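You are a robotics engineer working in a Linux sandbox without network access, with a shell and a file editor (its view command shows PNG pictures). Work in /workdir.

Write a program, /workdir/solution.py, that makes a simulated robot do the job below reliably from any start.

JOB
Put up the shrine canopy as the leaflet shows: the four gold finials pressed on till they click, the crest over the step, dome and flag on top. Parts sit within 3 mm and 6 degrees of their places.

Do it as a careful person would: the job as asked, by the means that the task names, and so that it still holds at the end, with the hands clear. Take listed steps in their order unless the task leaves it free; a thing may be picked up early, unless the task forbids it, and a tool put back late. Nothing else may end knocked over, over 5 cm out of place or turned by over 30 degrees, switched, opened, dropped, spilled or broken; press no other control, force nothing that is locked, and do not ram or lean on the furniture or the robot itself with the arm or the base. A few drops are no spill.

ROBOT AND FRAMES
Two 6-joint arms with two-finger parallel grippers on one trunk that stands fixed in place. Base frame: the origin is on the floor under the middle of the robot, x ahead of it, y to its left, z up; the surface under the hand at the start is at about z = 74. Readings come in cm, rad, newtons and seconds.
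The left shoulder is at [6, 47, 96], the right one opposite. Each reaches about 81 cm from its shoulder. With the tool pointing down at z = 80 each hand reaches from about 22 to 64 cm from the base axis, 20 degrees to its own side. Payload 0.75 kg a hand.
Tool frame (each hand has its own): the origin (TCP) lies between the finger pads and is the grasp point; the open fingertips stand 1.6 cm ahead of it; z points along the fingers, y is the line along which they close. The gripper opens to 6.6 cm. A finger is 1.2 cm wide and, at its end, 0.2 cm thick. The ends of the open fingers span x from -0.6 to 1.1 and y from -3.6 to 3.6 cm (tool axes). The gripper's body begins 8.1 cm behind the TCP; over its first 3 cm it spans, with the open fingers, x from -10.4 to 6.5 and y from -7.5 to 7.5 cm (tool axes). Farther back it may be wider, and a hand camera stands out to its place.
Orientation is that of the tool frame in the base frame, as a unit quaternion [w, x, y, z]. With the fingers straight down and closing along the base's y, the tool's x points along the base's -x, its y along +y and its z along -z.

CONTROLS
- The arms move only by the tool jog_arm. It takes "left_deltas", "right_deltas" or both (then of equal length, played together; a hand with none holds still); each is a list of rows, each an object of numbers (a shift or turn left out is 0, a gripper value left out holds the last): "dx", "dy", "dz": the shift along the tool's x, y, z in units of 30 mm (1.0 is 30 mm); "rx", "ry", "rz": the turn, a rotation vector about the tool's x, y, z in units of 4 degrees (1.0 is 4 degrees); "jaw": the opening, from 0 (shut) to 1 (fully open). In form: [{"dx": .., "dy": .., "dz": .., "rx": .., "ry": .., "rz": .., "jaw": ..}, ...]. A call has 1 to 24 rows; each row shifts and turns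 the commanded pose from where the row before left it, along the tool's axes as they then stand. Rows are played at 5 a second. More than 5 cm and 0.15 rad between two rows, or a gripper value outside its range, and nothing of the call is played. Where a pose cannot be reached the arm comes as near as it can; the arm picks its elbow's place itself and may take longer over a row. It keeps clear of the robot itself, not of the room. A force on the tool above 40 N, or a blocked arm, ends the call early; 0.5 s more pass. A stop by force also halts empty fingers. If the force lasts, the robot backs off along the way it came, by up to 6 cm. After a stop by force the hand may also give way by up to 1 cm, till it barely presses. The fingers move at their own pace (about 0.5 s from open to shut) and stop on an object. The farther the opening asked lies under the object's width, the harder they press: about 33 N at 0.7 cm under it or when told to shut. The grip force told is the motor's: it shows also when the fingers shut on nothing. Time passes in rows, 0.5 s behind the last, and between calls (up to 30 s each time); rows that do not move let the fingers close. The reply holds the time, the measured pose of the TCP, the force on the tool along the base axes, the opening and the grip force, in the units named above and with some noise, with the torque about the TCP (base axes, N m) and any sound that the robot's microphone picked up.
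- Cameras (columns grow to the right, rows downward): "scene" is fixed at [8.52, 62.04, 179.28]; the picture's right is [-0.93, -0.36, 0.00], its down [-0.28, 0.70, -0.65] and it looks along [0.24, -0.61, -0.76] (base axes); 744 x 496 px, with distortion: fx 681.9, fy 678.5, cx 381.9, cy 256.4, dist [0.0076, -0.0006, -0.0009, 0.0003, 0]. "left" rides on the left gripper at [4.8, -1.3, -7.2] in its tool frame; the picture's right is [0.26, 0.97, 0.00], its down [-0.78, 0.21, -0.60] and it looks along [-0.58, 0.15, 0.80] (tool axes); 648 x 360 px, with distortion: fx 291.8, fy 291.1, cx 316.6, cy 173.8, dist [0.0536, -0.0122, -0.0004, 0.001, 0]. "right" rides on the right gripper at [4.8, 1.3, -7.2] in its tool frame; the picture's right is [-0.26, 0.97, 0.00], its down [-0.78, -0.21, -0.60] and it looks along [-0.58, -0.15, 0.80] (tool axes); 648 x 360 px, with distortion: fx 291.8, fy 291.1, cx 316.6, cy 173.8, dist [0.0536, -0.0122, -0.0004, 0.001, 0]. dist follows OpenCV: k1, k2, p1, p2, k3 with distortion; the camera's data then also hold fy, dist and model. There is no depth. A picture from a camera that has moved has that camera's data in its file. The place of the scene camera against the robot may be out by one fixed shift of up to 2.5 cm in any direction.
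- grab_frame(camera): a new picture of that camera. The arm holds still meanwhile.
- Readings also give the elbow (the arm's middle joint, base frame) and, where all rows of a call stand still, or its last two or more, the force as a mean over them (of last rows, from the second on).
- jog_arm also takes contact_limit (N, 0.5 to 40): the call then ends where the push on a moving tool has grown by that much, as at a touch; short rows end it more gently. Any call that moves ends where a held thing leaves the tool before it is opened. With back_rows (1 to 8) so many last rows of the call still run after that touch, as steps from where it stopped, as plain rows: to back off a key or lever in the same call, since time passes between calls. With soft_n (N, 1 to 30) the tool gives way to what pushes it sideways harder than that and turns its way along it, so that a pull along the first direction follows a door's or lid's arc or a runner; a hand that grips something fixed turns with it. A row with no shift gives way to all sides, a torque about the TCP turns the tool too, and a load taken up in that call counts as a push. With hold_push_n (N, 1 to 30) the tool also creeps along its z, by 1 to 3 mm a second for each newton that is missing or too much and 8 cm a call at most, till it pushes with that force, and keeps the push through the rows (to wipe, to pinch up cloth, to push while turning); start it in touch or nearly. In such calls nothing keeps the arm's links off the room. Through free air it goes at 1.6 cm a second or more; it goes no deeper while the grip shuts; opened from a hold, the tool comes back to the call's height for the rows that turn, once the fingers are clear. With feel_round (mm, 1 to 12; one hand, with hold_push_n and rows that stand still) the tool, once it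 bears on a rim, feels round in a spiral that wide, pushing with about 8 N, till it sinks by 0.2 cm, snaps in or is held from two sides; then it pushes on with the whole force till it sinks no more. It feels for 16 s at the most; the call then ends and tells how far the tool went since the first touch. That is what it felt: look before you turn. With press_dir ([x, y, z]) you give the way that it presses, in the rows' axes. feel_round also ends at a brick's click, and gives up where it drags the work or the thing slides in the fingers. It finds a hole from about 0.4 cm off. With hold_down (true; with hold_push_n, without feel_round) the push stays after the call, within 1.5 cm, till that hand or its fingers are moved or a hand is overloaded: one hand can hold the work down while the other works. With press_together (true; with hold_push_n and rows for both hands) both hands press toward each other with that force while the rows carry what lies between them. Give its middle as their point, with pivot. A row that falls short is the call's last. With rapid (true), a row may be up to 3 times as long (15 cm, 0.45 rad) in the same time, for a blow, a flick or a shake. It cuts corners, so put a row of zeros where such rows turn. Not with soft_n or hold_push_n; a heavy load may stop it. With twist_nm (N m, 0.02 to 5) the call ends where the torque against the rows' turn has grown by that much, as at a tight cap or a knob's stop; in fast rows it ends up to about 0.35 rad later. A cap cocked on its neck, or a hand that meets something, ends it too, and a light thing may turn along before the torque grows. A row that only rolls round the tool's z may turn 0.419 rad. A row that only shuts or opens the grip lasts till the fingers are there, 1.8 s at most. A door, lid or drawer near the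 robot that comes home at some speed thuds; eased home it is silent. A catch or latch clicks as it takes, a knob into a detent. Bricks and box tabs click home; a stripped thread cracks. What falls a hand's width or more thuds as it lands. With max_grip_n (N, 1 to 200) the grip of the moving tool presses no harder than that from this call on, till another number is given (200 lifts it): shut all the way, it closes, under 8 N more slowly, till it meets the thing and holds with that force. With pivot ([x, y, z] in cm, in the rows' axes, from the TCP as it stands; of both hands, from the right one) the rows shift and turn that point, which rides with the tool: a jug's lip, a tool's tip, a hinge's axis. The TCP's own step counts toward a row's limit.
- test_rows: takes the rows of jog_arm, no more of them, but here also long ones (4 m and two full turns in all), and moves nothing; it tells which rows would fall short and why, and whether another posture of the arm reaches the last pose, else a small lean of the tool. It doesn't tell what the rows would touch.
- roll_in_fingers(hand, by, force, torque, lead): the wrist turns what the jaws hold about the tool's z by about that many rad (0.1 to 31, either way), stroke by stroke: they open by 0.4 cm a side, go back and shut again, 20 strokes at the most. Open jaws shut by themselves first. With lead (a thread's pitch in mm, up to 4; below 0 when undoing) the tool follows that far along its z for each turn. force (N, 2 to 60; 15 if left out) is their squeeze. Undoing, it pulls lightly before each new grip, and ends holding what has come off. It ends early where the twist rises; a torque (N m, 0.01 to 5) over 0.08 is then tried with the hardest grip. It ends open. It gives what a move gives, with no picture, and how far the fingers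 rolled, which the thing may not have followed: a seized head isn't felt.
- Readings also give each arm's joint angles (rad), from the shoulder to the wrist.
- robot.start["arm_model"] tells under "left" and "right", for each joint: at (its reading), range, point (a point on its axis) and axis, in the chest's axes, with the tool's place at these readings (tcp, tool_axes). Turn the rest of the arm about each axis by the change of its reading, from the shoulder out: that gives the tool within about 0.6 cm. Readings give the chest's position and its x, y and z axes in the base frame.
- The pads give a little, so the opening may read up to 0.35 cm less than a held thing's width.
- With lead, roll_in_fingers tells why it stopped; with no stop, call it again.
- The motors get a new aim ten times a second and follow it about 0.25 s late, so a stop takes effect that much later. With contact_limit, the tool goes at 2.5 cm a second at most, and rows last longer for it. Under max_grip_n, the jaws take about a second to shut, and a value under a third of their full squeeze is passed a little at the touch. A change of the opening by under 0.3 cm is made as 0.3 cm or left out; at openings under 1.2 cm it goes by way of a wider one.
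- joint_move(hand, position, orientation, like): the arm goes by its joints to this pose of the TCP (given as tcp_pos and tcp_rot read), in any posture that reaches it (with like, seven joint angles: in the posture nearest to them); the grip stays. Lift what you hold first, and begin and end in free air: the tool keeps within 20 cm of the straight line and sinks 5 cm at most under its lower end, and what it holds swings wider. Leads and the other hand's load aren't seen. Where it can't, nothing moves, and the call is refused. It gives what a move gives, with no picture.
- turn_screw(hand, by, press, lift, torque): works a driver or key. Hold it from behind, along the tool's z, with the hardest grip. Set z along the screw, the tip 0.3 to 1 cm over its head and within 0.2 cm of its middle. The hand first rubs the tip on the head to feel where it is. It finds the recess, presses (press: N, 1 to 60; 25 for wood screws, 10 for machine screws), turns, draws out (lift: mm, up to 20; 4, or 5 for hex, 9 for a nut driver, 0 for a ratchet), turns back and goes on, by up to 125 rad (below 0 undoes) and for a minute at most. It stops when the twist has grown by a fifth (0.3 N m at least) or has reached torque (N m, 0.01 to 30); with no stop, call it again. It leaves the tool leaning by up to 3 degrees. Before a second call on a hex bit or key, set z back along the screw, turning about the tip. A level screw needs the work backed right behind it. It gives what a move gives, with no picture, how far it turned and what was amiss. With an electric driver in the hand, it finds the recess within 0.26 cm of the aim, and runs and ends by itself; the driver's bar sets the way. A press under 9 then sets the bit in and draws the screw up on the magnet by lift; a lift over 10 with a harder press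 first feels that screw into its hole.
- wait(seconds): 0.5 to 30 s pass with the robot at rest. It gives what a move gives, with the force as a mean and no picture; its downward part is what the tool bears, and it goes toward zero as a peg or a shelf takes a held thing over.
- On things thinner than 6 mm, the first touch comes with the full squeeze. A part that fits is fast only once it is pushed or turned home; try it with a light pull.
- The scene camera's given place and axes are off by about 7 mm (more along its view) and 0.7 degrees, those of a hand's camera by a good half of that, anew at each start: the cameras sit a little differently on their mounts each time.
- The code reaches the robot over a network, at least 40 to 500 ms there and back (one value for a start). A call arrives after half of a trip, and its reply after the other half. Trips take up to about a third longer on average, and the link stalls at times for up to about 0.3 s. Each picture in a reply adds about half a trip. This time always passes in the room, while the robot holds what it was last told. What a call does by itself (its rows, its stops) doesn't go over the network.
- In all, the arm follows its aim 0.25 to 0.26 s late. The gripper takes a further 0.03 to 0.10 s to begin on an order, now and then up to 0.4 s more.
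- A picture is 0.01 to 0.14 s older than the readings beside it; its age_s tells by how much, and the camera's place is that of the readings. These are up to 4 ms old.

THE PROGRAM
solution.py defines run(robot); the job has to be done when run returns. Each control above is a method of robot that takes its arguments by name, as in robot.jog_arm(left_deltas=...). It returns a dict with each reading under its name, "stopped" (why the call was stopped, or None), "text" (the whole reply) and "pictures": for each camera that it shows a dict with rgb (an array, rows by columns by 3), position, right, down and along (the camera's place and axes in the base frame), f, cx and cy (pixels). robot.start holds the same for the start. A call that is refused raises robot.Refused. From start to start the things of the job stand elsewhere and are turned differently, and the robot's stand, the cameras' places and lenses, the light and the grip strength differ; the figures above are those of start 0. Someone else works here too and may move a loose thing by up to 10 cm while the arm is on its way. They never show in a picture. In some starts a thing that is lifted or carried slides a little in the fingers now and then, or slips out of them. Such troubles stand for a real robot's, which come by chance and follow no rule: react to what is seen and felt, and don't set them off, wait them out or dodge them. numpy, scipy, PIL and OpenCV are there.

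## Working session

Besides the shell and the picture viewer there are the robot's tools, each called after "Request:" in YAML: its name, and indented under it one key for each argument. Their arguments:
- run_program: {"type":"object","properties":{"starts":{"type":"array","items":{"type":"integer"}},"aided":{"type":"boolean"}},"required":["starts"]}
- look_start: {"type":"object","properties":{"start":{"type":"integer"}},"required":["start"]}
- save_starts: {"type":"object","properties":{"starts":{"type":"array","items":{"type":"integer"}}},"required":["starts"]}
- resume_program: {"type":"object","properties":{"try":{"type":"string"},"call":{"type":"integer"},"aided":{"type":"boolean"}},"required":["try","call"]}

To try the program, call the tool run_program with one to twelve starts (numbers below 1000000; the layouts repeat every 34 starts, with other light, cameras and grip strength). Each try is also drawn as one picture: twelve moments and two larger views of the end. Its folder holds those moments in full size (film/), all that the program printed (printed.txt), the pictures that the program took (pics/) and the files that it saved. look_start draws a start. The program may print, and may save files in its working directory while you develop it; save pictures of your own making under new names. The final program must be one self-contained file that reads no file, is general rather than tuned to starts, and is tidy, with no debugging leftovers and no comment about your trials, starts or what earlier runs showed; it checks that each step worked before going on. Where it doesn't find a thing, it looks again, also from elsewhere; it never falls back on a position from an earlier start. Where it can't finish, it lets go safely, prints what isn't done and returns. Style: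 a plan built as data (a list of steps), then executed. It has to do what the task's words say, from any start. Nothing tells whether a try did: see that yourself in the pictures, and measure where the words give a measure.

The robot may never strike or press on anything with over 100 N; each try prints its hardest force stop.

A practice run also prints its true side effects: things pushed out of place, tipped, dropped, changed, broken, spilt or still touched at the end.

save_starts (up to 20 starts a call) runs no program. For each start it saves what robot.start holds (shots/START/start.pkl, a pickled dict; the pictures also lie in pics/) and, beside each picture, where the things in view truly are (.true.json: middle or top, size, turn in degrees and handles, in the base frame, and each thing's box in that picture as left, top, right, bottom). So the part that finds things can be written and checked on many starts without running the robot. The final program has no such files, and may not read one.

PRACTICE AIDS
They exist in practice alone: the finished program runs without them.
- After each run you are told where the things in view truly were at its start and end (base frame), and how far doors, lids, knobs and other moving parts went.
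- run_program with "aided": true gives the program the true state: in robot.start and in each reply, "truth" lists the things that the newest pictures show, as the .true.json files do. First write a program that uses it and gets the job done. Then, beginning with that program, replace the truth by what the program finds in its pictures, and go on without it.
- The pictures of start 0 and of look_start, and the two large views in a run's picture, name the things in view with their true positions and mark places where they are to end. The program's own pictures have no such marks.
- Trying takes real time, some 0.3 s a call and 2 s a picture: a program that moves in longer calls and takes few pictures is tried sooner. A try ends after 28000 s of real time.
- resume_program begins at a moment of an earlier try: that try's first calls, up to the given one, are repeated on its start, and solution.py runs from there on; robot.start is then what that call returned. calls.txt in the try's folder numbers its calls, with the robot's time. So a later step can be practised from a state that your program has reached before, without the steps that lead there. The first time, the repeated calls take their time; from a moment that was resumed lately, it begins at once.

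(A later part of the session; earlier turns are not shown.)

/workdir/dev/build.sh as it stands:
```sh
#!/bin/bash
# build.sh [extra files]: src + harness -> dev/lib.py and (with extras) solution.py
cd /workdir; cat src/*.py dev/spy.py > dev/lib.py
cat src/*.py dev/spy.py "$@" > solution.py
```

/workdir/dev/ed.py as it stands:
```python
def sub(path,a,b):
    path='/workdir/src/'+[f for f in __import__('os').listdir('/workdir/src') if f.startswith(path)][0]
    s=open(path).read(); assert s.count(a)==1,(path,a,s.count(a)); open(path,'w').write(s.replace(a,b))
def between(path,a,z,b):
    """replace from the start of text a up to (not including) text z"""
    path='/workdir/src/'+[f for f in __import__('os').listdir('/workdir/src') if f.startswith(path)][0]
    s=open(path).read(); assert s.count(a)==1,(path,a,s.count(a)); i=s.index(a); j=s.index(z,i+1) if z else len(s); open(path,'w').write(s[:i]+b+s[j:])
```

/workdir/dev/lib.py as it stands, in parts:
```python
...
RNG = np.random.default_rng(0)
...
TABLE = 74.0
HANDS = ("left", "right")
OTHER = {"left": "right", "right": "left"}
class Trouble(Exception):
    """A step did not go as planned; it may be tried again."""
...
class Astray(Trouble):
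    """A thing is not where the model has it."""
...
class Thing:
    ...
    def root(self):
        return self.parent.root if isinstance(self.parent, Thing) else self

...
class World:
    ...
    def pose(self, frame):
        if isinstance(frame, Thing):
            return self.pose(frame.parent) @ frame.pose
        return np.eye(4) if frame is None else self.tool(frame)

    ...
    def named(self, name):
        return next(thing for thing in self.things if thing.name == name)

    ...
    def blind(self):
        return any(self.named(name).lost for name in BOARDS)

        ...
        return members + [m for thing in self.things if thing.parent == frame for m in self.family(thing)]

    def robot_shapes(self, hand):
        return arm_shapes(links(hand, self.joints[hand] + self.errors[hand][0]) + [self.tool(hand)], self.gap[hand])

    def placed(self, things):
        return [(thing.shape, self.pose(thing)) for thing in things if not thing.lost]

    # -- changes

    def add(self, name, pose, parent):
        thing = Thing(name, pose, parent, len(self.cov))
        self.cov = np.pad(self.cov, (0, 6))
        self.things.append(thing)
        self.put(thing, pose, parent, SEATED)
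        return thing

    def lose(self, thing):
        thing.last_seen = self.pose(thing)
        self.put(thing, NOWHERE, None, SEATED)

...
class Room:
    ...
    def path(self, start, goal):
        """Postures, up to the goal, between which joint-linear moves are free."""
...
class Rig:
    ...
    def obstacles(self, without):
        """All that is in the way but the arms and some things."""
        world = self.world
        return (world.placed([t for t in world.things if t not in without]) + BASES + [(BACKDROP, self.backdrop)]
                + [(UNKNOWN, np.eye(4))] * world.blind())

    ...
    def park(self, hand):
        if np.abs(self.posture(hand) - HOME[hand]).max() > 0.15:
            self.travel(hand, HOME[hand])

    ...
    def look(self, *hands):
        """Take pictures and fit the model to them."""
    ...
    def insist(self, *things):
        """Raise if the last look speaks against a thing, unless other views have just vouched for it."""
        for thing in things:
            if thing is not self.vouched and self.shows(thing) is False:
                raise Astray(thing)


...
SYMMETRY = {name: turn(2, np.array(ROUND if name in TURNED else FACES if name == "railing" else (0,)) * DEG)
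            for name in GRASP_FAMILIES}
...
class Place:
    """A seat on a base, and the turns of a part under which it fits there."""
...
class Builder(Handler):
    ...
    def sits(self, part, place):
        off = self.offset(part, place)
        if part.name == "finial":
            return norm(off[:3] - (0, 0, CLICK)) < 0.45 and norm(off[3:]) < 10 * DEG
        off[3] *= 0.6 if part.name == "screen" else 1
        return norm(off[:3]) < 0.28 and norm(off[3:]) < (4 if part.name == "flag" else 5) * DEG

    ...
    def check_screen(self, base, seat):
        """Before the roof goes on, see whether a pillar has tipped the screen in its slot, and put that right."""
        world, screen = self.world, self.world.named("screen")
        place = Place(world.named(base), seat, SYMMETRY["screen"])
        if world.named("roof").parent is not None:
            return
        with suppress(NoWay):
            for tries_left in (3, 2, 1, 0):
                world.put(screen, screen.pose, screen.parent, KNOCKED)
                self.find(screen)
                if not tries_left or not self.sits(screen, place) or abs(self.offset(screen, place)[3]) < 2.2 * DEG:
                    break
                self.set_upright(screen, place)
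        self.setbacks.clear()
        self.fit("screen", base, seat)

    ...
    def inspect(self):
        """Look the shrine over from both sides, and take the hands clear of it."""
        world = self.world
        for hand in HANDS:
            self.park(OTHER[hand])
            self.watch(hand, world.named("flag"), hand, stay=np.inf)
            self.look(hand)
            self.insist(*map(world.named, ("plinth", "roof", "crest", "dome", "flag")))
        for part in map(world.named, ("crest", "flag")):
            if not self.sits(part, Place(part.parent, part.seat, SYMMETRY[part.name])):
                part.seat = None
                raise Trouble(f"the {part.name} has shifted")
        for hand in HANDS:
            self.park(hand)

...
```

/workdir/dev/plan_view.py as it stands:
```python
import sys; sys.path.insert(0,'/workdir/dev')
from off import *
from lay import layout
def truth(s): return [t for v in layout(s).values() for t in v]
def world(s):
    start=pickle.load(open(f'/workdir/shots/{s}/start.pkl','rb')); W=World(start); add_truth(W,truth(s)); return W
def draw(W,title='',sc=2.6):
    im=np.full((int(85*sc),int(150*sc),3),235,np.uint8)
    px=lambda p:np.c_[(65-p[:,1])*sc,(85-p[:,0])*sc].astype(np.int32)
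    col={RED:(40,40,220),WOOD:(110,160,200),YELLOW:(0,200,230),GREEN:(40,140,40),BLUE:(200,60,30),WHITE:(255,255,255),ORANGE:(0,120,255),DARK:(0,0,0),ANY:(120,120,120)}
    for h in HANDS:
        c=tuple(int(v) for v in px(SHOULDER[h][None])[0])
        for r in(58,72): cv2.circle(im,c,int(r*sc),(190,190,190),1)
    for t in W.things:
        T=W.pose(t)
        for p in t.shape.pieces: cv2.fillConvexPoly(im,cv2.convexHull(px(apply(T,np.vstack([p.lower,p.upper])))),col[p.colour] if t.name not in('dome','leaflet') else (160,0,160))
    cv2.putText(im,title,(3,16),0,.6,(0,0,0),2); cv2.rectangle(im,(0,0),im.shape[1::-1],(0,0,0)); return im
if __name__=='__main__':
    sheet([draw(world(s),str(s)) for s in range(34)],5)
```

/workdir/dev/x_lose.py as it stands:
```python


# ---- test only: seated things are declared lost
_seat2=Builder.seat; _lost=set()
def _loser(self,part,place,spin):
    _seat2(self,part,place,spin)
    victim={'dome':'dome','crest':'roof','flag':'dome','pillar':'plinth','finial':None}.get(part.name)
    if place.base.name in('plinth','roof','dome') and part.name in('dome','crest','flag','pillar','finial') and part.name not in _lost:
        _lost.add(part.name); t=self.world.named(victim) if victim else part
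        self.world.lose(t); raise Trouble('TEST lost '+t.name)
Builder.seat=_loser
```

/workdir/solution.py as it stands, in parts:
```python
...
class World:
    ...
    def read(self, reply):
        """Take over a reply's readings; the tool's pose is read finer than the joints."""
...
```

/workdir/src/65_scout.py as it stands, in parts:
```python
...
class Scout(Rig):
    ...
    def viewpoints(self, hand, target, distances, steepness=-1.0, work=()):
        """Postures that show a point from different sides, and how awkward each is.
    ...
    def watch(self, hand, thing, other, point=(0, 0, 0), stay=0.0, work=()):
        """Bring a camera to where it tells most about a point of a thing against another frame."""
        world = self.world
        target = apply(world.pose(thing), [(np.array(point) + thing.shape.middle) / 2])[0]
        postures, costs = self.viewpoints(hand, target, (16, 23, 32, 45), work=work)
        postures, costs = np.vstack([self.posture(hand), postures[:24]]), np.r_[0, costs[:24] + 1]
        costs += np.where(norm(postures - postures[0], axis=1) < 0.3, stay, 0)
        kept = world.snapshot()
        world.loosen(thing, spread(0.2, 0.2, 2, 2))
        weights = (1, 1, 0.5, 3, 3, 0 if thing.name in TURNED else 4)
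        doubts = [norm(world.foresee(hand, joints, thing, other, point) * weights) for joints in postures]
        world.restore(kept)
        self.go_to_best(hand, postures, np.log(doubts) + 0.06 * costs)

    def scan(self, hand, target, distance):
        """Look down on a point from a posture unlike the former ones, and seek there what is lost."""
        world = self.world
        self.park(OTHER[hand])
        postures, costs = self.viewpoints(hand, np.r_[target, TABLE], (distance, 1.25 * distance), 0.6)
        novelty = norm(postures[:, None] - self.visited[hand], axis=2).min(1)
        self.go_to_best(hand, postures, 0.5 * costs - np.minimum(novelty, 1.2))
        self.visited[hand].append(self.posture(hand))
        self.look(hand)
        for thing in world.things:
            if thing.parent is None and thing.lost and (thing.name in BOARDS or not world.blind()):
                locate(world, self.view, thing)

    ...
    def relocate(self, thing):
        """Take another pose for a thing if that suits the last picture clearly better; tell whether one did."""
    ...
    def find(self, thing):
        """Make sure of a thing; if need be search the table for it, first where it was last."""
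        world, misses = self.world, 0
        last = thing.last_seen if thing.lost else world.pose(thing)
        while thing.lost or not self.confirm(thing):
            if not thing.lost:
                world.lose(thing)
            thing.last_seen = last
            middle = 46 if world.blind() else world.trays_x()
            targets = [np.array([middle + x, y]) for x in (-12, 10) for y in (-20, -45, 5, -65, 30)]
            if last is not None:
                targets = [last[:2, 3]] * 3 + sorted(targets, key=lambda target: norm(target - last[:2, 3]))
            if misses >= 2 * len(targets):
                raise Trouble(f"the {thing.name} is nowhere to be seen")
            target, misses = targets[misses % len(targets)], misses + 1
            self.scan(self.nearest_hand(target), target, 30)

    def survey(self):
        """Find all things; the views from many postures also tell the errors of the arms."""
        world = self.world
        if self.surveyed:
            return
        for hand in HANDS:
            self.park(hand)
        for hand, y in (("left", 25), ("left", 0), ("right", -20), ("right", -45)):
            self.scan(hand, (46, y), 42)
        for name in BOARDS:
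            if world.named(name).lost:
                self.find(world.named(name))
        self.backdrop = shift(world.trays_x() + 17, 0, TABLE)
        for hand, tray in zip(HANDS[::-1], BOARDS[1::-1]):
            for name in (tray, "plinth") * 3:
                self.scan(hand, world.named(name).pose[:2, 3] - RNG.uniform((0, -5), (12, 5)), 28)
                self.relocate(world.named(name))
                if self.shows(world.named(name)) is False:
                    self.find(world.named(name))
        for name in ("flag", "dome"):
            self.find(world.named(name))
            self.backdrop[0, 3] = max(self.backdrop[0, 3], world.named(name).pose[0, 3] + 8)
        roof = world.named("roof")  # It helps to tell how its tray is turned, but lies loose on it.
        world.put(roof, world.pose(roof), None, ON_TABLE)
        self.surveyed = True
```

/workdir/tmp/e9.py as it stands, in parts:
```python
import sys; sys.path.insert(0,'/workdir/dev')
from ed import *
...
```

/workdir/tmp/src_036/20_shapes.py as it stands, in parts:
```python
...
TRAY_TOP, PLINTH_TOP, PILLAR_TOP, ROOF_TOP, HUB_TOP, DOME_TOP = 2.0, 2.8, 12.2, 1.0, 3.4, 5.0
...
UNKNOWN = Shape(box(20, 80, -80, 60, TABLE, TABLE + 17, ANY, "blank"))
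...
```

```bash
cd /workdir && cat src/50_room.py; grep -n "UNKNOWN\|^SHRINE\|^BACKDROP" src/20_shapes.py
```

```text
# ---------------------------------------------------------------- free room and paths

def fill(piece, radius, across, deep, layers):
    """Balls along the faces of a four-sided piece, in layers given as shares of its height."""
    balls = []
    for share in layers:
        low, _, high, _ = piece.lower + share * (piece.upper - piece.lower)
        size = min(radius, 0.55 * (high - low)[:2].min() + 0.05)
        inset = np.minimum(0.85 * size, (high - low) / 2)
        balls += [[*(low + inset + (high - low - 2 * inset) * (x, y, 0)), size]
                  for x, y in product(np.linspace(0, 1, across), np.linspace(0, 1, deep))]
    return np.array(balls)


FINGER_BALLS = np.vstack([fill(FINGER[0], 1.4, 3, 1, (0.03, 0.14, 0.27, 0.44, 0.65, 0.9)),
                          fill(FINGER[1], 1.4, 3, 1, (0.45,))])
PALM_BALLS = np.vstack([fill(piece, *grid) for piece, grid in zip(PALM.pieces, (
    (0.7, 4, 7, (0.24, 0.76)), (1.5, 3, 2, (0.25, 0.75)), (2.5, 2, 2, (0.1, 0.35, 0.6, 0.85)), (1.4, 2, 2, (0.5,))))])
ARM_BALLS = np.array([(0, 0, -z, 3.4) for z in range(2, 32, 5)], float)
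# With the elbow straighter than this, the joints' friction reads as a large force on the tool.
STRETCHED = 0.8


def carried(balls, pose):
    centres = apply(pose, balls[:, :3])
    return np.concatenate([centres, np.broadcast_to(balls[:, 3:], centres.shape[:-1] + (1,))], -1)


def hand_balls(gaps):
    """Balls that fill the palm, and the fingers at one or more openings."""
    finger = np.vstack([FINGER_BALLS + (0, gap / 2, 0, 0) for gap in np.atleast_1d(gaps)])
    return np.vstack([finger, finger * (1, -1, 1, 1), PALM_BALLS])


def shape_balls(shape):
    cells = np.round(shape.points / max(1.0, shape.radius / 6)).astype(int)
    points = shape.points[np.unique(cells, axis=0, return_index=True)[1]]
    return np.c_[points, np.full(len(points), 0.3)]


def spare_turn(joints):
    return np.minimum(joints - JOINT_LOW, JOINT_HIGH - joints).min(-1)


def solve(hand, tools, near=None):
    """Joint angles for tool poses, and how awkward they are or how far from a posture (infinite if out of reach)."""
    options, costs = [], []
    for flip in (False, True):
        joints, reach = inverse(hand, tools, flip)
        spare = spare_turn(joints)
        if near is None:
            within = (reach > 0.9) & (spare > 0.07)
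            roll, nod, spin = np.moveaxis(joints[..., 3:], -1, 0)
            cost = (0.25 * roll ** 2 + 6 * np.maximum(0, 0.5 - np.abs(nod)) + 0.05 * spin ** 2
                    + 0.05 * np.maximum(0, 7 - reach) ** 2 + 5 * np.maximum(0, 0.25 - spare))
        else:
            within, cost = (reach > 0.2) & (spare > 0), np.abs(joints - near).sum(-1)
        options.append(joints)
        costs.append(np.where(within, cost, np.inf))
    return np.where((costs[0] <= costs[1])[..., None], *options), np.minimum(*costs)


def strain(hand, tools):
    """The risk that tool poses turn out to be beyond the arm's reach or a joint's range."""
    reach, spare = inverse(hand, tools)[1], spare_turn(solve(hand, tools)[0])
    return 2.5 * np.maximum(0, 2.5 - reach) + 40 * np.maximum(0, 0.17 - spare)


class Room:
    """The free room for one arm, with what it holds, among the table and some shapes."""

    def __init__(self, hand, placed, gaps, load=()):
        self.hand, self.scene = hand, Scene(placed, hulls=True)
        self.balls = np.vstack([hand_balls(gaps)] + [carried(shape_balls(shape), pose) for shape, pose in load])

    def at(self, joints, limit=2.5):
        frames = links(self.hand, joints)
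        balls = np.concatenate([carried(self.balls, frames[-1]), carried(ARM_BALLS, frames[3])], -2)
        return np.minimum(self.scene.room(balls, limit), (balls[..., 2] - balls[..., 3]).min(-1) - TABLE + 0.25)

    def passes(self, start, goal, margin, ends):
        """Whether the joint-linear move keeps a margin; it may be less close to tight ends."""
        count = int(np.abs(goal - start) @ (45, 45, 35, 15, 22, 10) / 1.6) + 2
        joints = start + np.linspace(0, 1, count)[:, None] * (goal - start)
        need = np.full(count, margin)
        for end, room in ends:
            need = np.minimum(need, room - 0.15 + 0.15 * np.abs(joints - end) @ (15, 15, 12, 5, 7, 3))
        coarse_then_fine = [part for part in (slice(2, None, 5), slice(None)) if len(joints[part])]
        return all((self.at(joints[part]) >= need[part]).all() for part in coarse_then_fine)

    def path(self, start, goal):
        """Postures, up to the goal, between which joint-linear moves are free."""
        ends = list(zip((start, goal), self.at(np.array([start, goal]))))
        lifts = shift([(0, 0, 5), (0, 0, 10), (0, 0, 16)])
        around = shift([step for step in product((-5, 0, 5), (-5, 0, 5), (1.5, 6)) if any(step[:2])])
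        nearby = []
        for end, room in ends:
            tool = forward(self.hand, end)
            inward = shift(unit(SHOULDER[self.hand] - tool[:3, 3]) * (7, 7, 0))
            tools = [lifts @ tool, lifts @ inward @ tool, lifts @ tool @ shift(0, 0, -7)]
            if room < 2:
                tools.append(around @ tool)
            joints, apart = solve(self.hand, np.concatenate(tools), end)
            nearby.append(joints[apart < 2.5])
        middle = start + RNG.uniform(0, 1, (40, 1)) * (goal - start)
        middle += RNG.normal((0, -0.4, -0.1, 0, 0, 0), (0.3, 0.3, 0.3, 0.3, 0.4, 0.5), (40, 6))
        vias = np.clip(np.vstack(nearby + [middle]), JOINT_LOW + 0.05, JOINT_HIGH - 0.05)
        vias = vias[vias[:, 2] > min(STRETCHED, start[2], goal[2]) - 0.02]
        nodes = np.vstack([start, goal, vias[self.at(vias) > 1.0]])
        for margin in (1.8, 0.8):
            lengths = np.abs(nodes[:, None] - nodes) @ (3, 3, 2, 1, 1, 0.5) + 0.5
            free = set()
            for _ in range(150):
                graph = np.where(np.isfinite(lengths), lengths, 0)
                distance, before = dijkstra(graph, indices=1, return_predecessors=True)
                if np.isinf(distance[0]):
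                    break
                route = [0]
                while route[-1] != 1:
                    route.append(before[route[-1]])
                for a, b in zip(route, route[1:]):
                    if (a, b) not in free and not self.passes(nodes[a], nodes[b], margin, ends):
                        lengths[a, b] = lengths[b, a] = np.inf
                        break
                    free.add((a, b))
                else:
                    return nodes[route[1:]]
        raise NoWay(f"no free way for the {self.hand} arm")


173:BACKDROP = Shape(moved(box(0, 10, -90, 90, 0, 34, ANY, "blank"), turn(1, 28 * DEG)))
174:SHRINE = Shape(box(-9.5, 9.5, -9.8, 8, 0, 20, ANY, "blank"))
175:UNKNOWN = Shape(box(20, 80, -80, 60, TABLE, TABLE + 17, ANY, "blank"))
```

```bash
cd /workdir && cat > tmp/e10.py <<'EOF'
import sys; sys.path.insert(0,'/workdir/dev')
from ed import *
sub('40','''        thing.last_seen = self.pose(thing)
''','''        """Mark a thing as lost; one that has left a hand is taken to have fallen to the table."""
        thing.last_seen = self.pose(thing)
        if thing.parent in HANDS:
            thing.last_seen[2, 3] = TABLE
''')
sub('40','''    # -- changes
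''','''    def ghosts(self):
        """What is lost, where it was last; it may be there still."""
        return [(thing.shape, thing.root.last_seen @ inv(thing.root.pose) @ self.pose(thing))
                for thing in self.things if thing.lost and thing.root.last_seen is not None]

    # -- changes
''')
sub('60','''                + [(UNKNOWN, np.eye(4))] * world.blind())''','''                + world.ghosts() + [(UNKNOWN, np.eye(4))] * world.blind())''')
sub('65','''self.viewpoints(hand, np.r_[target, TABLE], (distance''','''self.viewpoints(hand, np.asarray(target), (distance''')
sub('65','''            targets = [np.array([middle + x, y]) for x in (-12, 10) for y in (-20, -45, 5, -65, 30)]
''','''            targets = [(middle + x, y, TABLE) for x in (-12, 10) for y in (-20, -45, 5, -65, 30)]
''')
sub('65','''[last[:2, 3]] * 3 + sorted(targets, key=lambda target: norm(target - last[:2, 3]))''','''[last[:3, 3]] * 3 + sorted(targets, key=lambda target: norm(target - last[:3, 3]))''')
sub('65','''self.scan(hand, (46, y), 42)''','''self.scan(hand, (46, y, TABLE), 42)''')
sub('65','''world.named(name).pose[:2, 3] - RNG.uniform((0, -5), (12, 5)), 28)''','''world.named(name).pose[:3, 3] - np.r_[RNG.uniform((0, -5), (12, 5)), 0], 28)''')
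sub('90','''        world, screen = self.world, self.world.named("screen")
        place = Place(world.named(base), seat, SYMMETRY["screen"])
        if world.named("roof").parent is not None:
''','''        world, screen, roof = self.world, self.world.named("screen"), self.world.named("roof")
        place = Place(world.named(base), seat, SYMMETRY["screen"])
        if roof.parent is not None or roof.pose[2, 3] > TABLE + PILLAR_TOP:
''')
between('90','''        world = self.world
        for hand in HANDS:
            self.park(OTHER[hand])
            self.watch(hand, world.named("flag")''','''                part.seat = None
                raise Trouble(f"the {part.name} has shifted")''','''        world, flag = self.world, self.world.named("flag")
        places = {part: Place(part.parent, part.seat, SYMMETRY[part.name]) for part in (world.named("crest"), flag)}
        for hand in HANDS:
            self.park(OTHER[hand])
            self.watch(hand, flag, hand, stay=np.inf)
            self.look(hand)
            if self.relocate(flag):
                raise Astray(flag)
            self.insist(*map(world.named, ("plinth", "roof", "crest", "dome", "flag")))
        for part, place in places.items():
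            if not self.sits(part, place):
''')
EOF
python3 tmp/e10.py && grep -n "PILLAR_TOP\b" src/20_shapes.py | head -2; grep -n "def nearest_hand" -A4 src/65_scout.py; grep -n "scan(" src/*.py; awk 'length>120' src/*.py; grep -n "TEST\|TROUBLE\|confirm\|reloc" runs/037_start116/log.txt | cut -c1-170 | head -40
```

```text
115:TRAY_TOP, PLINTH_TOP, PILLAR_TOP, ROOF_TOP, HUB_TOP, DOME_TOP = 2.0, 2.8, 12.2, 1.0, 3.4, 5.0
144:                    (0.76, 10.4, YELLOW), (0.95, 11.0, RED), (1.1, 11.4, GREEN), (1.1, PILLAR_TOP, GREEN),
67:    def nearest_hand(self, point):
68-        free = [hand for hand in HANDS if not self.held(hand)]
69-        return min(free, key=lambda hand: norm(SHOULDER[hand][:2] - point[:2]))
70-
71-    def relocate(self, thing):
src/65_scout.py:54:    def scan(self, hand, target, distance):
src/65_scout.py:112:            self.scan(self.nearest_hand(target), target, 30)
src/65_scout.py:122:            self.scan(hand, (46, y, TABLE), 42)
src/65_scout.py:129:                self.scan(hand, world.named(name).pose[:3, 3] - np.r_[RNG.uniform((0, -5), (12, 5)), 0], 28)
2:  67    confirm flag True 91/95 [ 29.32 -61.14  74.99] rel None
3:  74    confirm dome True 92/101 [ 32.98 -23.32  75.32] rel None
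42: 205    confirm screen True 60/62 [ 43.66 -12.99  76.8 ] rel [ 0.    5.97  2.77 -0.09  0.24 -0.01]
59: 270    relocated railing [58 77] [ 36.94 -20.59  76.91] 3.3736630419950213
60: 273    relocated railing [61 76] [ 37.01 -20.3   76.87] 2.7984212278804987
61: 276    relocated railing [47 55] [ 37.05 -20.45  76.75] 0.4949364555628744
62: 279    confirm railing True 47/48 [ 37.05 -20.47  76.74] rel [  7.46   0.1    2.69   0.79  -0.16 -90.05]
77: 338    relocated railing [58 77] [37.37 -5.24 76.87] 3.419385178019721
78: 341    relocated railing [46 56] [37.39 -5.15 77.06] 7.414520855237162
79: 344    relocated railing [82 93] [37.39 -5.36 76.84] 0.5555121447006152
80: 347    relocated railing [52 62] [37.38 -5.12 76.95] 6.162975833348284
81: 347    confirm railing True 52/62 [37.38 -5.12 76.95] rel [-7.72 -0.01  2.91  4.42  5.24 89.82]
82: 347 !! TROUBLE the railing does not sit in its place | fit bring _loser new seat
94: 397    relocated railing [57 70] [37.35 -5.02 76.89] 3.413951368839066
95: 400    relocated railing [65 73] [37.34 -4.83 76.88] 6.4328311418775055
96: 403    relocated railing [80 91] [37.4  -5.15 76.84] 0.19405439291983204
97: 406    confirm railing True 78/86 [37.42 -5.17 76.8 ] rel [-7.47  0.04  2.78 -0.13 -0.18 89.65]
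109: 449 !! TROUBLE TEST lost plinth | fit bring _loser
110: 465    confirm plinth True 174/248 [ 37.11 -12.7   74.  ] rel None
143: 599    confirm screen True 68/70 [ 43.12 -12.92  76.82] rel [ 0.03  5.98  2.81 -0.06 -0.   -0.  ]
169: 689 !! TROUBLE TEST lost finial | fit bring _loser
170: 702    confirm finial True 44/47 [ 42.83 -20.3   90.02] rel None
228: 893    confirm crest True 41/43 [ 30.3  -12.68  90.06] rel [ 0.07 -6.84  0.98  0.04  0.13  0.06]
230: 893 !! TROUBLE TEST lost roof | fit bring _loser
231: 902    confirm roof True 253/293 [ 37.17 -12.83  89.07] rel None
232: 915    confirm screen True 8/23 [ 43.03 -12.87  76.79] rel [ 0.04  5.93  2.78 -1.26  0.64 -0.1 ]
243: 954 !! TROUBLE TEST lost dome | fit bring _loser
244: 967    confirm dome True 75/89 [ 37.16 -12.83  92.53] rel None
269:1072    confirm flag True 41/73 [ 37.33 -12.98  97.48] rel [-0.01  0.02  4.98 -0.01  0.04 -0.2 ]
271:1072 !! TROUBLE TEST lost dome | fit bring _loser
272:1081    confirm dome True 84/111 [ 37.29 -12.97  92.57] rel None
```

```bash
cd /workdir && sed -n 50,100p runs/037_start116/log.txt | grep -v "close " | cut -c1-200; python3 tmp/z2.py 037_start116:railing:1:270 037_start116:railing:0:270 037_start116:railing:0:338 037_start116:railing:1:338 037_start116:railing:0:341 037_start116:railing:1:341 037_start116:railing:0:347 037_start116:railing:1:347
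```

```text
 231    tip [0.09 1.51 2.85] rot [0.42 6.16 0.2 ] [0.1, -0.2, 4.7] 15/21 61/75 129/144 79/90 [([37.2, -21.7, 82.5], 5)]
 235    tip [-0.31  0.12  1.08] rot [0.25 6.96 0.14] [-6.8, -7.2, 4.1] 14/21 30/33 120/126 71/84 [([37.6, -20.3, 80.8], 6)]
 240    tip [-0.32  0.   -0.47] rot [-0.06  7.05  0.24] [0.3, 1.6, 3.8] 3/13 15/18 59/77 61/74 [([37.6, -20.2, 79.2], 6)]
 243    tip [-0.16  0.06 -0.63] rot [-0.01  7.9   0.7 ] [4.8, 1.1, 0.6] 7/11 15/17 75/78 63/74 [([37.3, -20.3, 79.1], 6)]
 246    tip [-0.11  0.04 -0.67] rot [-0.14  7.09  0.95] [6.6, 4.2, 0.3] 5/11 13/14 65/77 62/73 [([37.1, -20.3, 79.0], 6)]
 249    tip [-0.16  0.05 -0.71] rot [-0.24  7.2   1.29] [6.9, 4.0, 1.5] 4/8 14/15 69/81 63/71 [([36.9, -20.3, 79.0], 6)]
 252    tip [-0.06  0.02 -0.65] rot [-0.07  0.29  0.77] [-0.5, -1.7, -7.5] 6/10 12/13 91/91 65/74 [([37.0, -20.3, 78.7], 1)]
 255    tip [-0.09  0.   -1.36] rot [0.15 1.24 0.38] [-6.5, -8.6, 6.8] 6/12 6/7 56/56 59/65 [([37.0, -20.3, 78.0], 0)]
 258    tip [-0.07 -0.   -1.37] rot [ 0.5   0.47 -0.17] [-6.7, -4.4, 9.0] 7/21 6/8 52/52 60/68 [([37.0, -20.3, 78.0], 0)]
 270    relocated railing [58 77] [ 36.94 -20.59  76.91] 3.3736630419950213
 273    relocated railing [61 76] [ 37.01 -20.3   76.87] 2.7984212278804987
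 276    relocated railing [47 55] [ 37.05 -20.45  76.75] 0.4949364555628744
 279    confirm railing True 47/48 [ 37.05 -20.47  76.74] rel [  7.46   0.1    2.69   0.79  -0.16 -90.05]
 279    seated [-0.1   0.06 -0.11  0.6   0.41 -0.52] 47/48 [([37.0, -20.3, 78.0], 0)]
 279 == left railing t 377.9 cpu 102
 279 railing left 71 30.0 [-2.95  0.    2.86]
 302    tip [-0.09  1.14  2.97] rot [ 0.43 -6.29 -0.11] [-3.0, 11.7, 1.8] 14/16 60/73 85/100 106/112 [([37.2, -4.4, 82.7], 6)]
 306    tip [0.28 0.01 1.1 ] rot [ 0.21 -6.93 -0.09] [-2.2, 7.1, 3.8] 11/17 39/59 78/84 87/95 [([37.5, -5.5, 80.9], 7)]
 311    tip [ 0.36  0.06 -0.48] rot [ 0.32 -7.1   0.16] [-0.7, 0.9, 4.9] 2/8 25/38 61/91 66/72 [([37.5, -5.5, 79.3], 7)]
 314    tip [ 0.08  0.11 -0.73] rot [ 0.39 -6.95 -0.07] [2.4, -8.1, 1.8] 2/9 26/39 52/76 59/66 [([37.3, -5.5, 79.1], 7)]
 317    tip [ 0.12  0.13 -0.78] rot [ 0.39 -7.3  -0.06] [3.4, -8.4, 2.4] 2/8 28/39 56/75 63/68 [([37.3, -5.5, 79.0], 7)]
 320    tip [ 0.13  0.11 -0.98] rot [ 0.11 -7.48 -0.21] [4.8, -12.2, 1.6] 1/7 26/39 55/69 60/65 [([37.2, -5.3, 78.8], 7)]
 323    tip [-0.    0.11 -0.54] rot [ 0.26  0.28 -0.12] [-4.8, 16.0, 0.6] 2/8 22/37 44/46 62/64 [([37.4, -5.3, 78.9], 0)]
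 326    tip [ 0.08 -0.02 -1.39] rot [-0.32  0.21 -0.14] [-2.6, 9.2, 4.1] 1/8 31/52 42/42 59/64 [([37.4, -5.4, 78.0], 0)]
 338    relocated railing [58 77] [37.37 -5.24 76.87] 3.419385178019721
 341    relocated railing [46 56] [37.39 -5.15 77.06] 7.414520855237162
 344    relocated railing [82 93] [37.39 -5.36 76.84] 0.5555121447006152
 347    relocated railing [52 62] [37.38 -5.12 76.95] 6.162975833348284
 347    confirm railing True 52/62 [37.38 -5.12 76.95] rel [-7.72 -0.01  2.91  4.42  5.24 89.82]
 347 !! TROUBLE the railing does not sit in its place | fit bring _loser new seat
 347 railing right 0 0.0 [0.  0.  2.9]
 366    tip [-1.17  0.01  3.07] rot [-0.26  6.37  0.33] [-8.0, -10.1, -0.6] 34/38 35/49 85/98 155/178 [([36.6, -5.1, 82.9], 7)]
 370    tip [-0.25 -0.04  1.29] rot [-0.19  6.81 -0.14] [3.2, 3.4, 3.9] 32/37 32/58 55/60 139/156 [([37.5, -5.2, 81.1], 7)]
 375    tip [-0.28  0.01 -0.5 ] rot [-0.57  6.6  -0.33] [3.7, 4.0, 5.3] 27/31 32/54 20/28 117/131 [([37.4, -5.1, 79.3], 7)]
 378    tip [-0.37 -0.04 -0.86] rot [-0.92  7.1  -0.04] [-12.6, -14.8, 2.6] 23/26 32/49 19/27 106/123 [([37.4, -5.1, 79.0], 7)]
 381    tip [-0.03 -0.06 -0.97] rot [-1.1   7.45  0.01] [-13.5, -15.0, 0.7] 22/26 33/49 20/31 103/119 [([37.8, -5.2, 78.9], 7)]
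 384    tip [ 0.11 -0.01 -0.72] rot [-0.24 -0.1   0.28] [12.0, 15.9, -3.9] 25/27 30/49 23/38 117/132 [([37.5, -5.2, 78.7], 0)]
 387    tip [ 0.01  0.03 -1.52] rot [-0.05  0.11  0.19] [2.7, 4.0, 9.3] 21/24 34/47 19/26 122/135 [([37.4, -5.1, 78.0], 0)]
 397    relocated railing [57 70] [37.35 -5.02 76.89] 3.413951368839066
 400    relocated railing [65 73] [37.34 -4.83 76.88] 6.4328311418775055
 403    relocated railing [80 91] [37.4  -5.15 76.84] 0.19405439291983204
 406    confirm railing True 78/86 [37.42 -5.17 76.8 ] rel [-7.47  0.04  2.78 -0.13 -0.18 89.65]
 406    seated [ 0.04  0.07 -0.02 -0.2  -0.03  0.11] 78/86 [([37.4, -5.1, 78.0], 0)]
 406 == back right pillar t 531.5 cpu 128
 406 pillar right 122 45.0 [ 0.   0.  11.8]
```

View /workdir/tmp/m1.png

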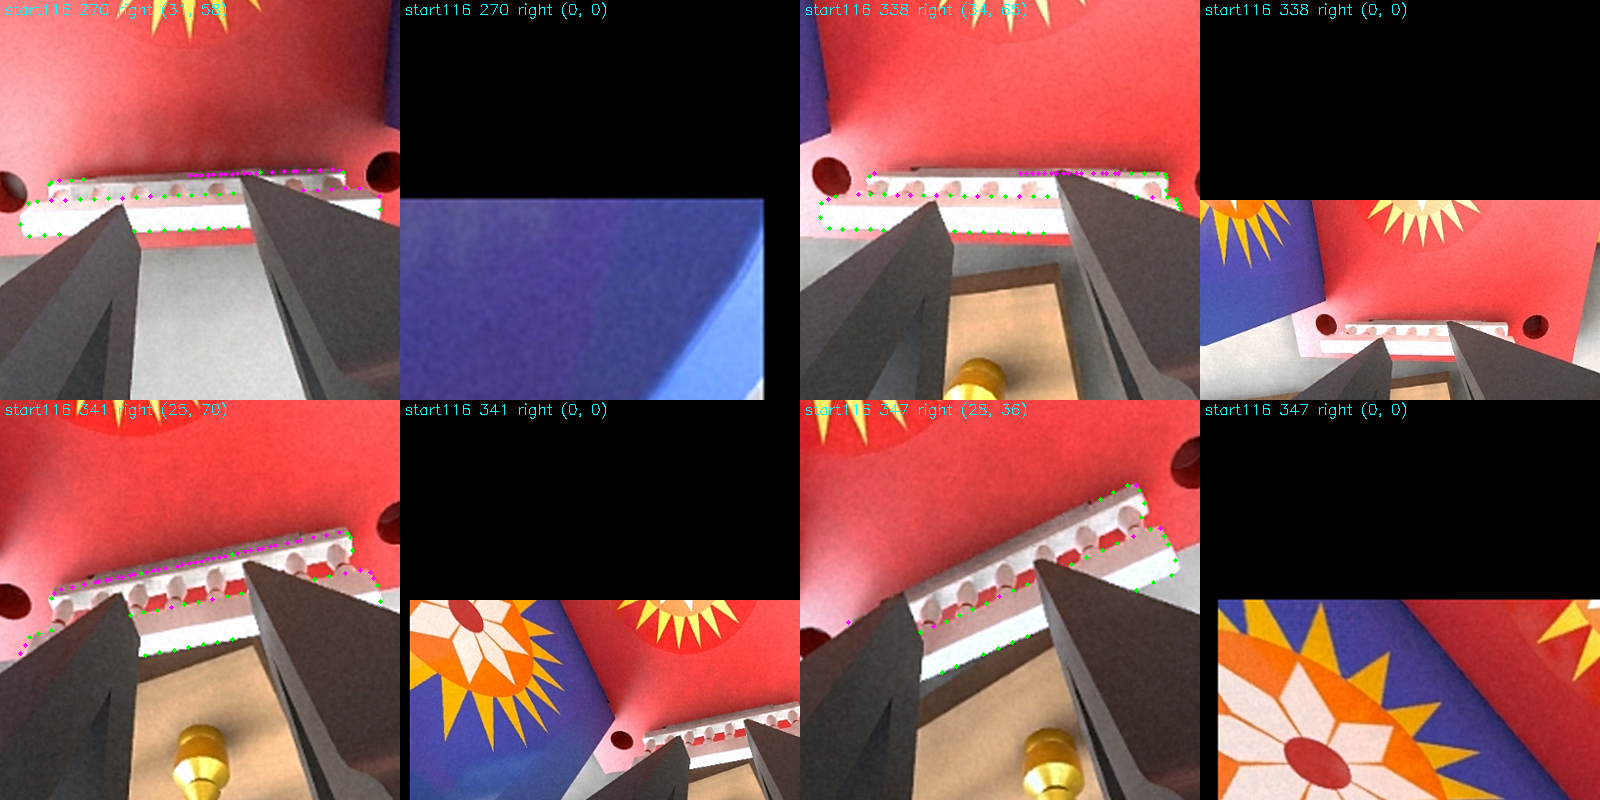

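```bash
cd /workdir && bash dev/build.sh && FAST=1 OMP_NUM_THREADS=1 timeout 500 python3 dev/mock.py 7 2>&1 | tail -5; bash dev/build.sh dev/x_lose.py; python3 -c "import ast;ast.parse(open('solution.py').read())"
```

```text
  File "/workdir/dev/lib.py", line 878, in fit
    lens, cov = view.lens, prior[2]
                ^^^^^^^^^
AttributeError: 'NoneType' object has no attribute 'lens'
7 cpu 67 108 doR0 DRAW-pl flR90 DOWN DRAW-pa scL45 > raR16 raL45 > piR30 piR45 piR75 piL30 roR0 fiR0 fiR15 fiR30 fiL30 crR0 doR0 flR105 > >
```

Request:
run_program:
  starts: [117,119,86,93]
  aided: true

```text
start 117: the program ran to its end; ended at 1371 s after 1068 calls; force stops 0; side effects: none; picture: runs/038_start117/film.png
truly, at the start (base frame, cm): canopy plinth middle [54.8, -5.0, 75.4], turned -87.0 degrees; pillar middle [55.0, 31.2, 82.4], turned -82.0 degrees; pillar middle [55.8, 25.7, 82.4], turned -82.0 degrees; pillar middle [56.7, 20.1, 82.4], turned -82.0 degrees; pillar middle [57.5, 14.6, 82.4], turned -82.0 degrees; back screen middle [63.2, 23.9, 80.7], turned -82.0 degrees; side railing middle [47.9, 27.8, 77.2], turned -82.0 degrees; side railing middle [49.7, 15.9, 77.2], turned -82.0 degrees; canopy roof middle [58.7, -37.9, 77.7], turned -95.0 degrees; dome middle [57.8, -19.6, 77.1], turned -180.0 degrees; saffron flag middle [38.7, -18.0, 74.4], turned 163.0 degrees; crest middle [43.7, -43.2, 77.6], turned -95.0 degrees; gold finial middle [40.7, 29.1, 77.7], turned -82.0 degrees; gold finial middle [41.5, 23.6, 77.7], turned -82.0 degrees; gold finial middle [42.3, 18.0, 77.7], turned -82.0 degrees; gold finial middle [43.1, 12.5, 77.7], turned -82.0 degrees
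truly, at the end (base frame, cm): canopy plinth middle [41.2, -3.2, 75.4], turned -91.0 degrees; pillar middle [36.1, -10.5, 83.2], turned -120.0 degrees; pillar middle [47.9, -10.7, 83.2], turned -151.0 degrees; back screen middle [48.1, -3.3, 81.5], turned -91.0 degrees; side railing middle [42.1, -10.6, 78.0], turned 180.0 degrees; canopy roof middle [42.1, -3.2, 90.7], turned -91.0 degrees; dome middle [42.1, -3.2, 94.3], turned -159.0 degrees; saffron flag middle [42.1, -4.6, 99.4], turned -90.0 degrees; crest middle [35.4, -3.0, 91.6], turned -91.0 degrees; gold finial middle [47.9, -10.7, 91.7], turned 59.0 degrees; gold finial middle [36.3, 4.3, 91.7], turned -105.0 degrees; gold finial middle [48.1, 4.2, 91.7], turned -91.0 degrees; gold finial middle [36.1, -10.5, 91.7], turned -62.0 degrees; roof board middle [53.7, -37.4, 75.0], turned -95.0 degrees
back right pillar: the left arm cannot follow a straight line there
back right pillar: the left arm cannot follow a straight line there
back right pillar: TEST lost plinth
back right finial: TEST lost finial
crest: TEST lost roof
dome: TEST lost dome
flag: the flag is out of reach
flag: TEST lost dome
The shrine canopy is up.

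start 119: the program ran to its end; ended at 1354 s after 1067 calls; force stops 2, the hardest at 40 N; side effects: none; picture: runs/038_start119/film.png
truly, at the start (base frame, cm): canopy plinth middle [45.2, -19.7, 75.4], turned -102.0 degrees; pillar middle [47.7, 14.5, 82.4], turned -95.0 degrees; pillar middle [47.3, 8.9, 82.4], turned -95.0 degrees; pillar middle [46.8, 3.3, 82.4], turned -95.0 degrees; pillar middle [46.3, -2.3, 82.4], turned -95.0 degrees; back screen middle [54.0, 5.5, 80.7], turned -95.0 degrees; side railing middle [40.0, 12.7, 77.2], turned -95.0 degrees; side railing middle [39.1, 0.7, 77.2], turned -95.0 degrees; canopy roof middle [47.0, -51.5, 77.7], turned -90.0 degrees; dome middle [28.6, -17.0, 77.1], turned -17.0 degrees; saffron flag middle [31.1, -71.7, 74.4], turned 155.0 degrees; crest middle [32.5, -58.1, 77.6], turned -90.0 degrees; gold finial middle [33.3, 15.7, 77.7], turned -95.0 degrees; gold finial middle [32.8, 10.1, 77.7], turned -95.0 degrees; gold finial middle [32.3, 4.5, 77.7], turned -95.0 degrees; gold finial middle [31.9, -1.1, 77.7], turned -95.0 degrees
truly, at the end (base frame, cm): canopy plinth middle [32.2, -16.6, 75.4], turned -91.0 degrees; pillar middle [27.4, -9.1, 83.2], turned -123.0 degrees; pillar middle [27.1, -23.9, 83.2], turned 109.0 degrees; pillar middle [38.8, -24.1, 83.2], turned -78.0 degrees; back screen middle [39.0, -16.8, 81.5], turned -91.0 degrees; side railing middle [33.3, -9.2, 78.0], turned -1.0 degrees; side railing middle [33.0, -24.0, 78.0], turned 179.0 degrees; canopy roof middle [33.2, -16.6, 90.7], turned -92.0 degrees; dome middle [33.2, -16.6, 94.3], turned -10.0 degrees; saffron flag middle [33.2, -18.0, 99.4], turned -90.0 degrees; crest middle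 [26.4, -16.3, 91.6], turned -92.0 degrees; gold finial middle [27.4, -9.1, 91.7], turned -77.0 degrees; gold finial middle [39.2, -9.3, 91.7], turned -122.0 degrees; gold finial middle [38.8, -24.1, 91.7], turned -136.0 degrees; gold finial middle [27.1, -23.9, 91.7], turned 178.0 degrees; roof board middle [42.0, -51.5, 75.0], turned -90.0 degrees
back screen: stopped (right hand): the force on the tool passed its limit at 40 N (the readings are from after the stop); the commanded pose is now the measured one
right railing: the railing does not sit in its place
back right pillar: TEST lost plinth
back right finial: TEST lost finial
crest: TEST lost roof
dome: TEST lost dome
flag: stopped in row 3 (right hand): the force on the tool passed its limit at 40 N (the readings are from after the stop); the commanded pose is now the measured one
flag: TEST lost dome
The shrine canopy is up.

start 86: the program ran to its end; ended at 1573 s after 958 calls; force stops 0; side effects: none; picture: runs/038_start86/film.png
truly, at the start (base frame, cm): canopy plinth middle [43.3, 2.9, 75.4], turned -87.0 degrees; pillar middle [45.9, 40.9, 82.4], turned -87.0 degrees; pillar middle [46.2, 35.3, 82.4], turned -87.0 degrees; pillar middle [46.6, 29.7, 82.4], turned -87.0 degrees; pillar middle [46.9, 24.1, 82.4], turned -87.0 degrees; back screen middle [53.4, 32.9, 80.7], turned -87.0 degrees; side railing middle [38.6, 38.1, 77.2], turned -87.0 degrees; side railing middle [39.3, 26.1, 77.2], turned -87.0 degrees; canopy roof middle [50.1, -27.0, 77.7], turned -87.0 degrees; dome middle [33.7, -11.9, 77.1], turned -87.0 degrees; saffron flag middle [56.1, -9.6, 74.4], turned 81.0 degrees; crest middle [35.9, -34.3, 77.6], turned -87.0 degrees; gold finial middle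 [31.5, 40.1, 77.7], turned -87.0 degrees; gold finial middle [31.8, 34.5, 77.7], turned -87.0 degrees; gold finial middle [32.1, 28.9, 77.7], turned -87.0 degrees; pillar board middle [42.4, 32.3, 75.3], turned -87.0 degrees
truly, at the end (base frame, cm): canopy plinth middle [32.8, 0.0, 75.4], turned -89.0 degrees; pillar middle [28.0, -7.6, 83.2], turned -134.0 degrees; pillar middle [27.6, 7.2, 83.2], turned -135.0 degrees; pillar middle [39.4, 7.5, 83.2], turned -103.0 degrees; back screen middle [39.5, 0.1, 81.5], turned -89.0 degrees; side railing middle [33.6, 7.4, 78.0], turned 2.0 degrees; canopy roof middle [33.7, 0.0, 90.7], turned -88.0 degrees; dome middle [33.7, 0.0, 94.3], turned -51.0 degrees; saffron flag middle [33.7, -1.4, 99.4], turned -88.0 degrees; crest middle [26.8, -0.2, 91.6], turned -88.0 degrees; gold finial middle [39.8, -7.3, 91.7], turned -13.0 degrees; gold finial middle [39.4, 7.5, 91.7], turned -104.0 degrees; gold finial middle [27.6, 7.2, 91.7], turned -118.0 degrees; gold finial middle [28.0, -7.6, 91.7], turned -178.0 degrees; pillar board middle [42.4, 32.3, 75.3], turned -87.0 degrees; roof board middle [45.1, -27.3, 75.0], turned -87.0 degrees
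back right pillar: TEST lost plinth
back right finial: TEST lost finial
crest: TEST lost roof
dome: TEST lost dome
flag: TEST lost dome
The shrine canopy is up.

start 93: the program ran to its end; ended at 1136 s after 924 calls; force stops 0; side effects: none; picture: runs/038_start93/film.png
truly, at the start (base frame, cm): canopy plinth middle [50.4, -18.8, 75.4], turned -121.0 degrees; pillar middle [51.5, 18.3, 82.4], turned -91.0 degrees; pillar middle [51.4, 12.7, 82.4], turned -91.0 degrees; pillar middle [51.3, 7.1, 82.4], turned -91.0 degrees; pillar middle [51.3, 1.5, 82.4], turned -91.0 degrees; back screen middle [58.4, 9.8, 80.7], turned -91.0 degrees; side railing middle [43.9, 16.0, 77.2], turned -91.0 degrees; side railing middle [43.8, 4.0, 77.2], turned -91.0 degrees; canopy roof middle [52.7, -49.5, 77.7], turned -93.0 degrees; dome middle [32.8, -31.0, 77.1], turned -169.0 degrees; saffron flag middle [32.8, -42.8, 75.2], turned 25.0 degrees; crest middle [37.9, -55.4, 77.6], turned -93.0 degrees; gold finial middle [37.0, 18.5, 77.7], turned -91.0 degrees; gold finial middle [36.9, 12.9, 77.7], turned -91.0 degrees; gold finial middle [36.8, 7.3, 77.7], turned -91.0 degrees; gold finial middle [36.8, 1.7, 77.7], turned -91.0 degrees
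truly, at the end (base frame, cm): canopy plinth middle [35.7, -13.6, 75.4], turned -91.0 degrees; pillar middle [42.7, -6.3, 83.2], turned -122.0 degrees; pillar middle [30.8, -6.1, 83.2], turned -124.0 degrees; pillar middle [30.5, -20.9, 83.2], turned 148.0 degrees; pillar middle [42.3, -21.1, 83.2], turned -76.0 degrees; back screen middle [42.5, -13.7, 81.5], turned -91.0 degrees; side railing middle [36.7, -6.2, 78.0], turned -1.0 degrees; side railing middle [36.5, -21.0, 78.0], turned 179.0 degrees; canopy roof middle [36.6, -13.6, 90.7], turned -92.0 degrees; dome middle [36.6, -13.5, 94.3], turned -89.0 degrees; saffron flag middle [36.5, -14.9, 99.4], turned -91.0 degrees; crest middle [29.8, -13.3, 91.6], turned -92.0 degrees; gold finial middle [30.8, -6.1, 91.7], turned -76.0 degrees; gold finial middle [30.5, -20.9, 91.7], turned -123.0 degrees; gold finial middle [42.3, -21.2, 91.7], turned -107.0 degrees; gold finial middle [42.7, -6.3, 91.7], turned -47.0 degrees
back right pillar: TEST lost plinth
back right finial: TEST lost finial
crest: TEST lost roof
dome: TEST lost dome
flag: TEST lost dome
The shrine canopy is up.
```

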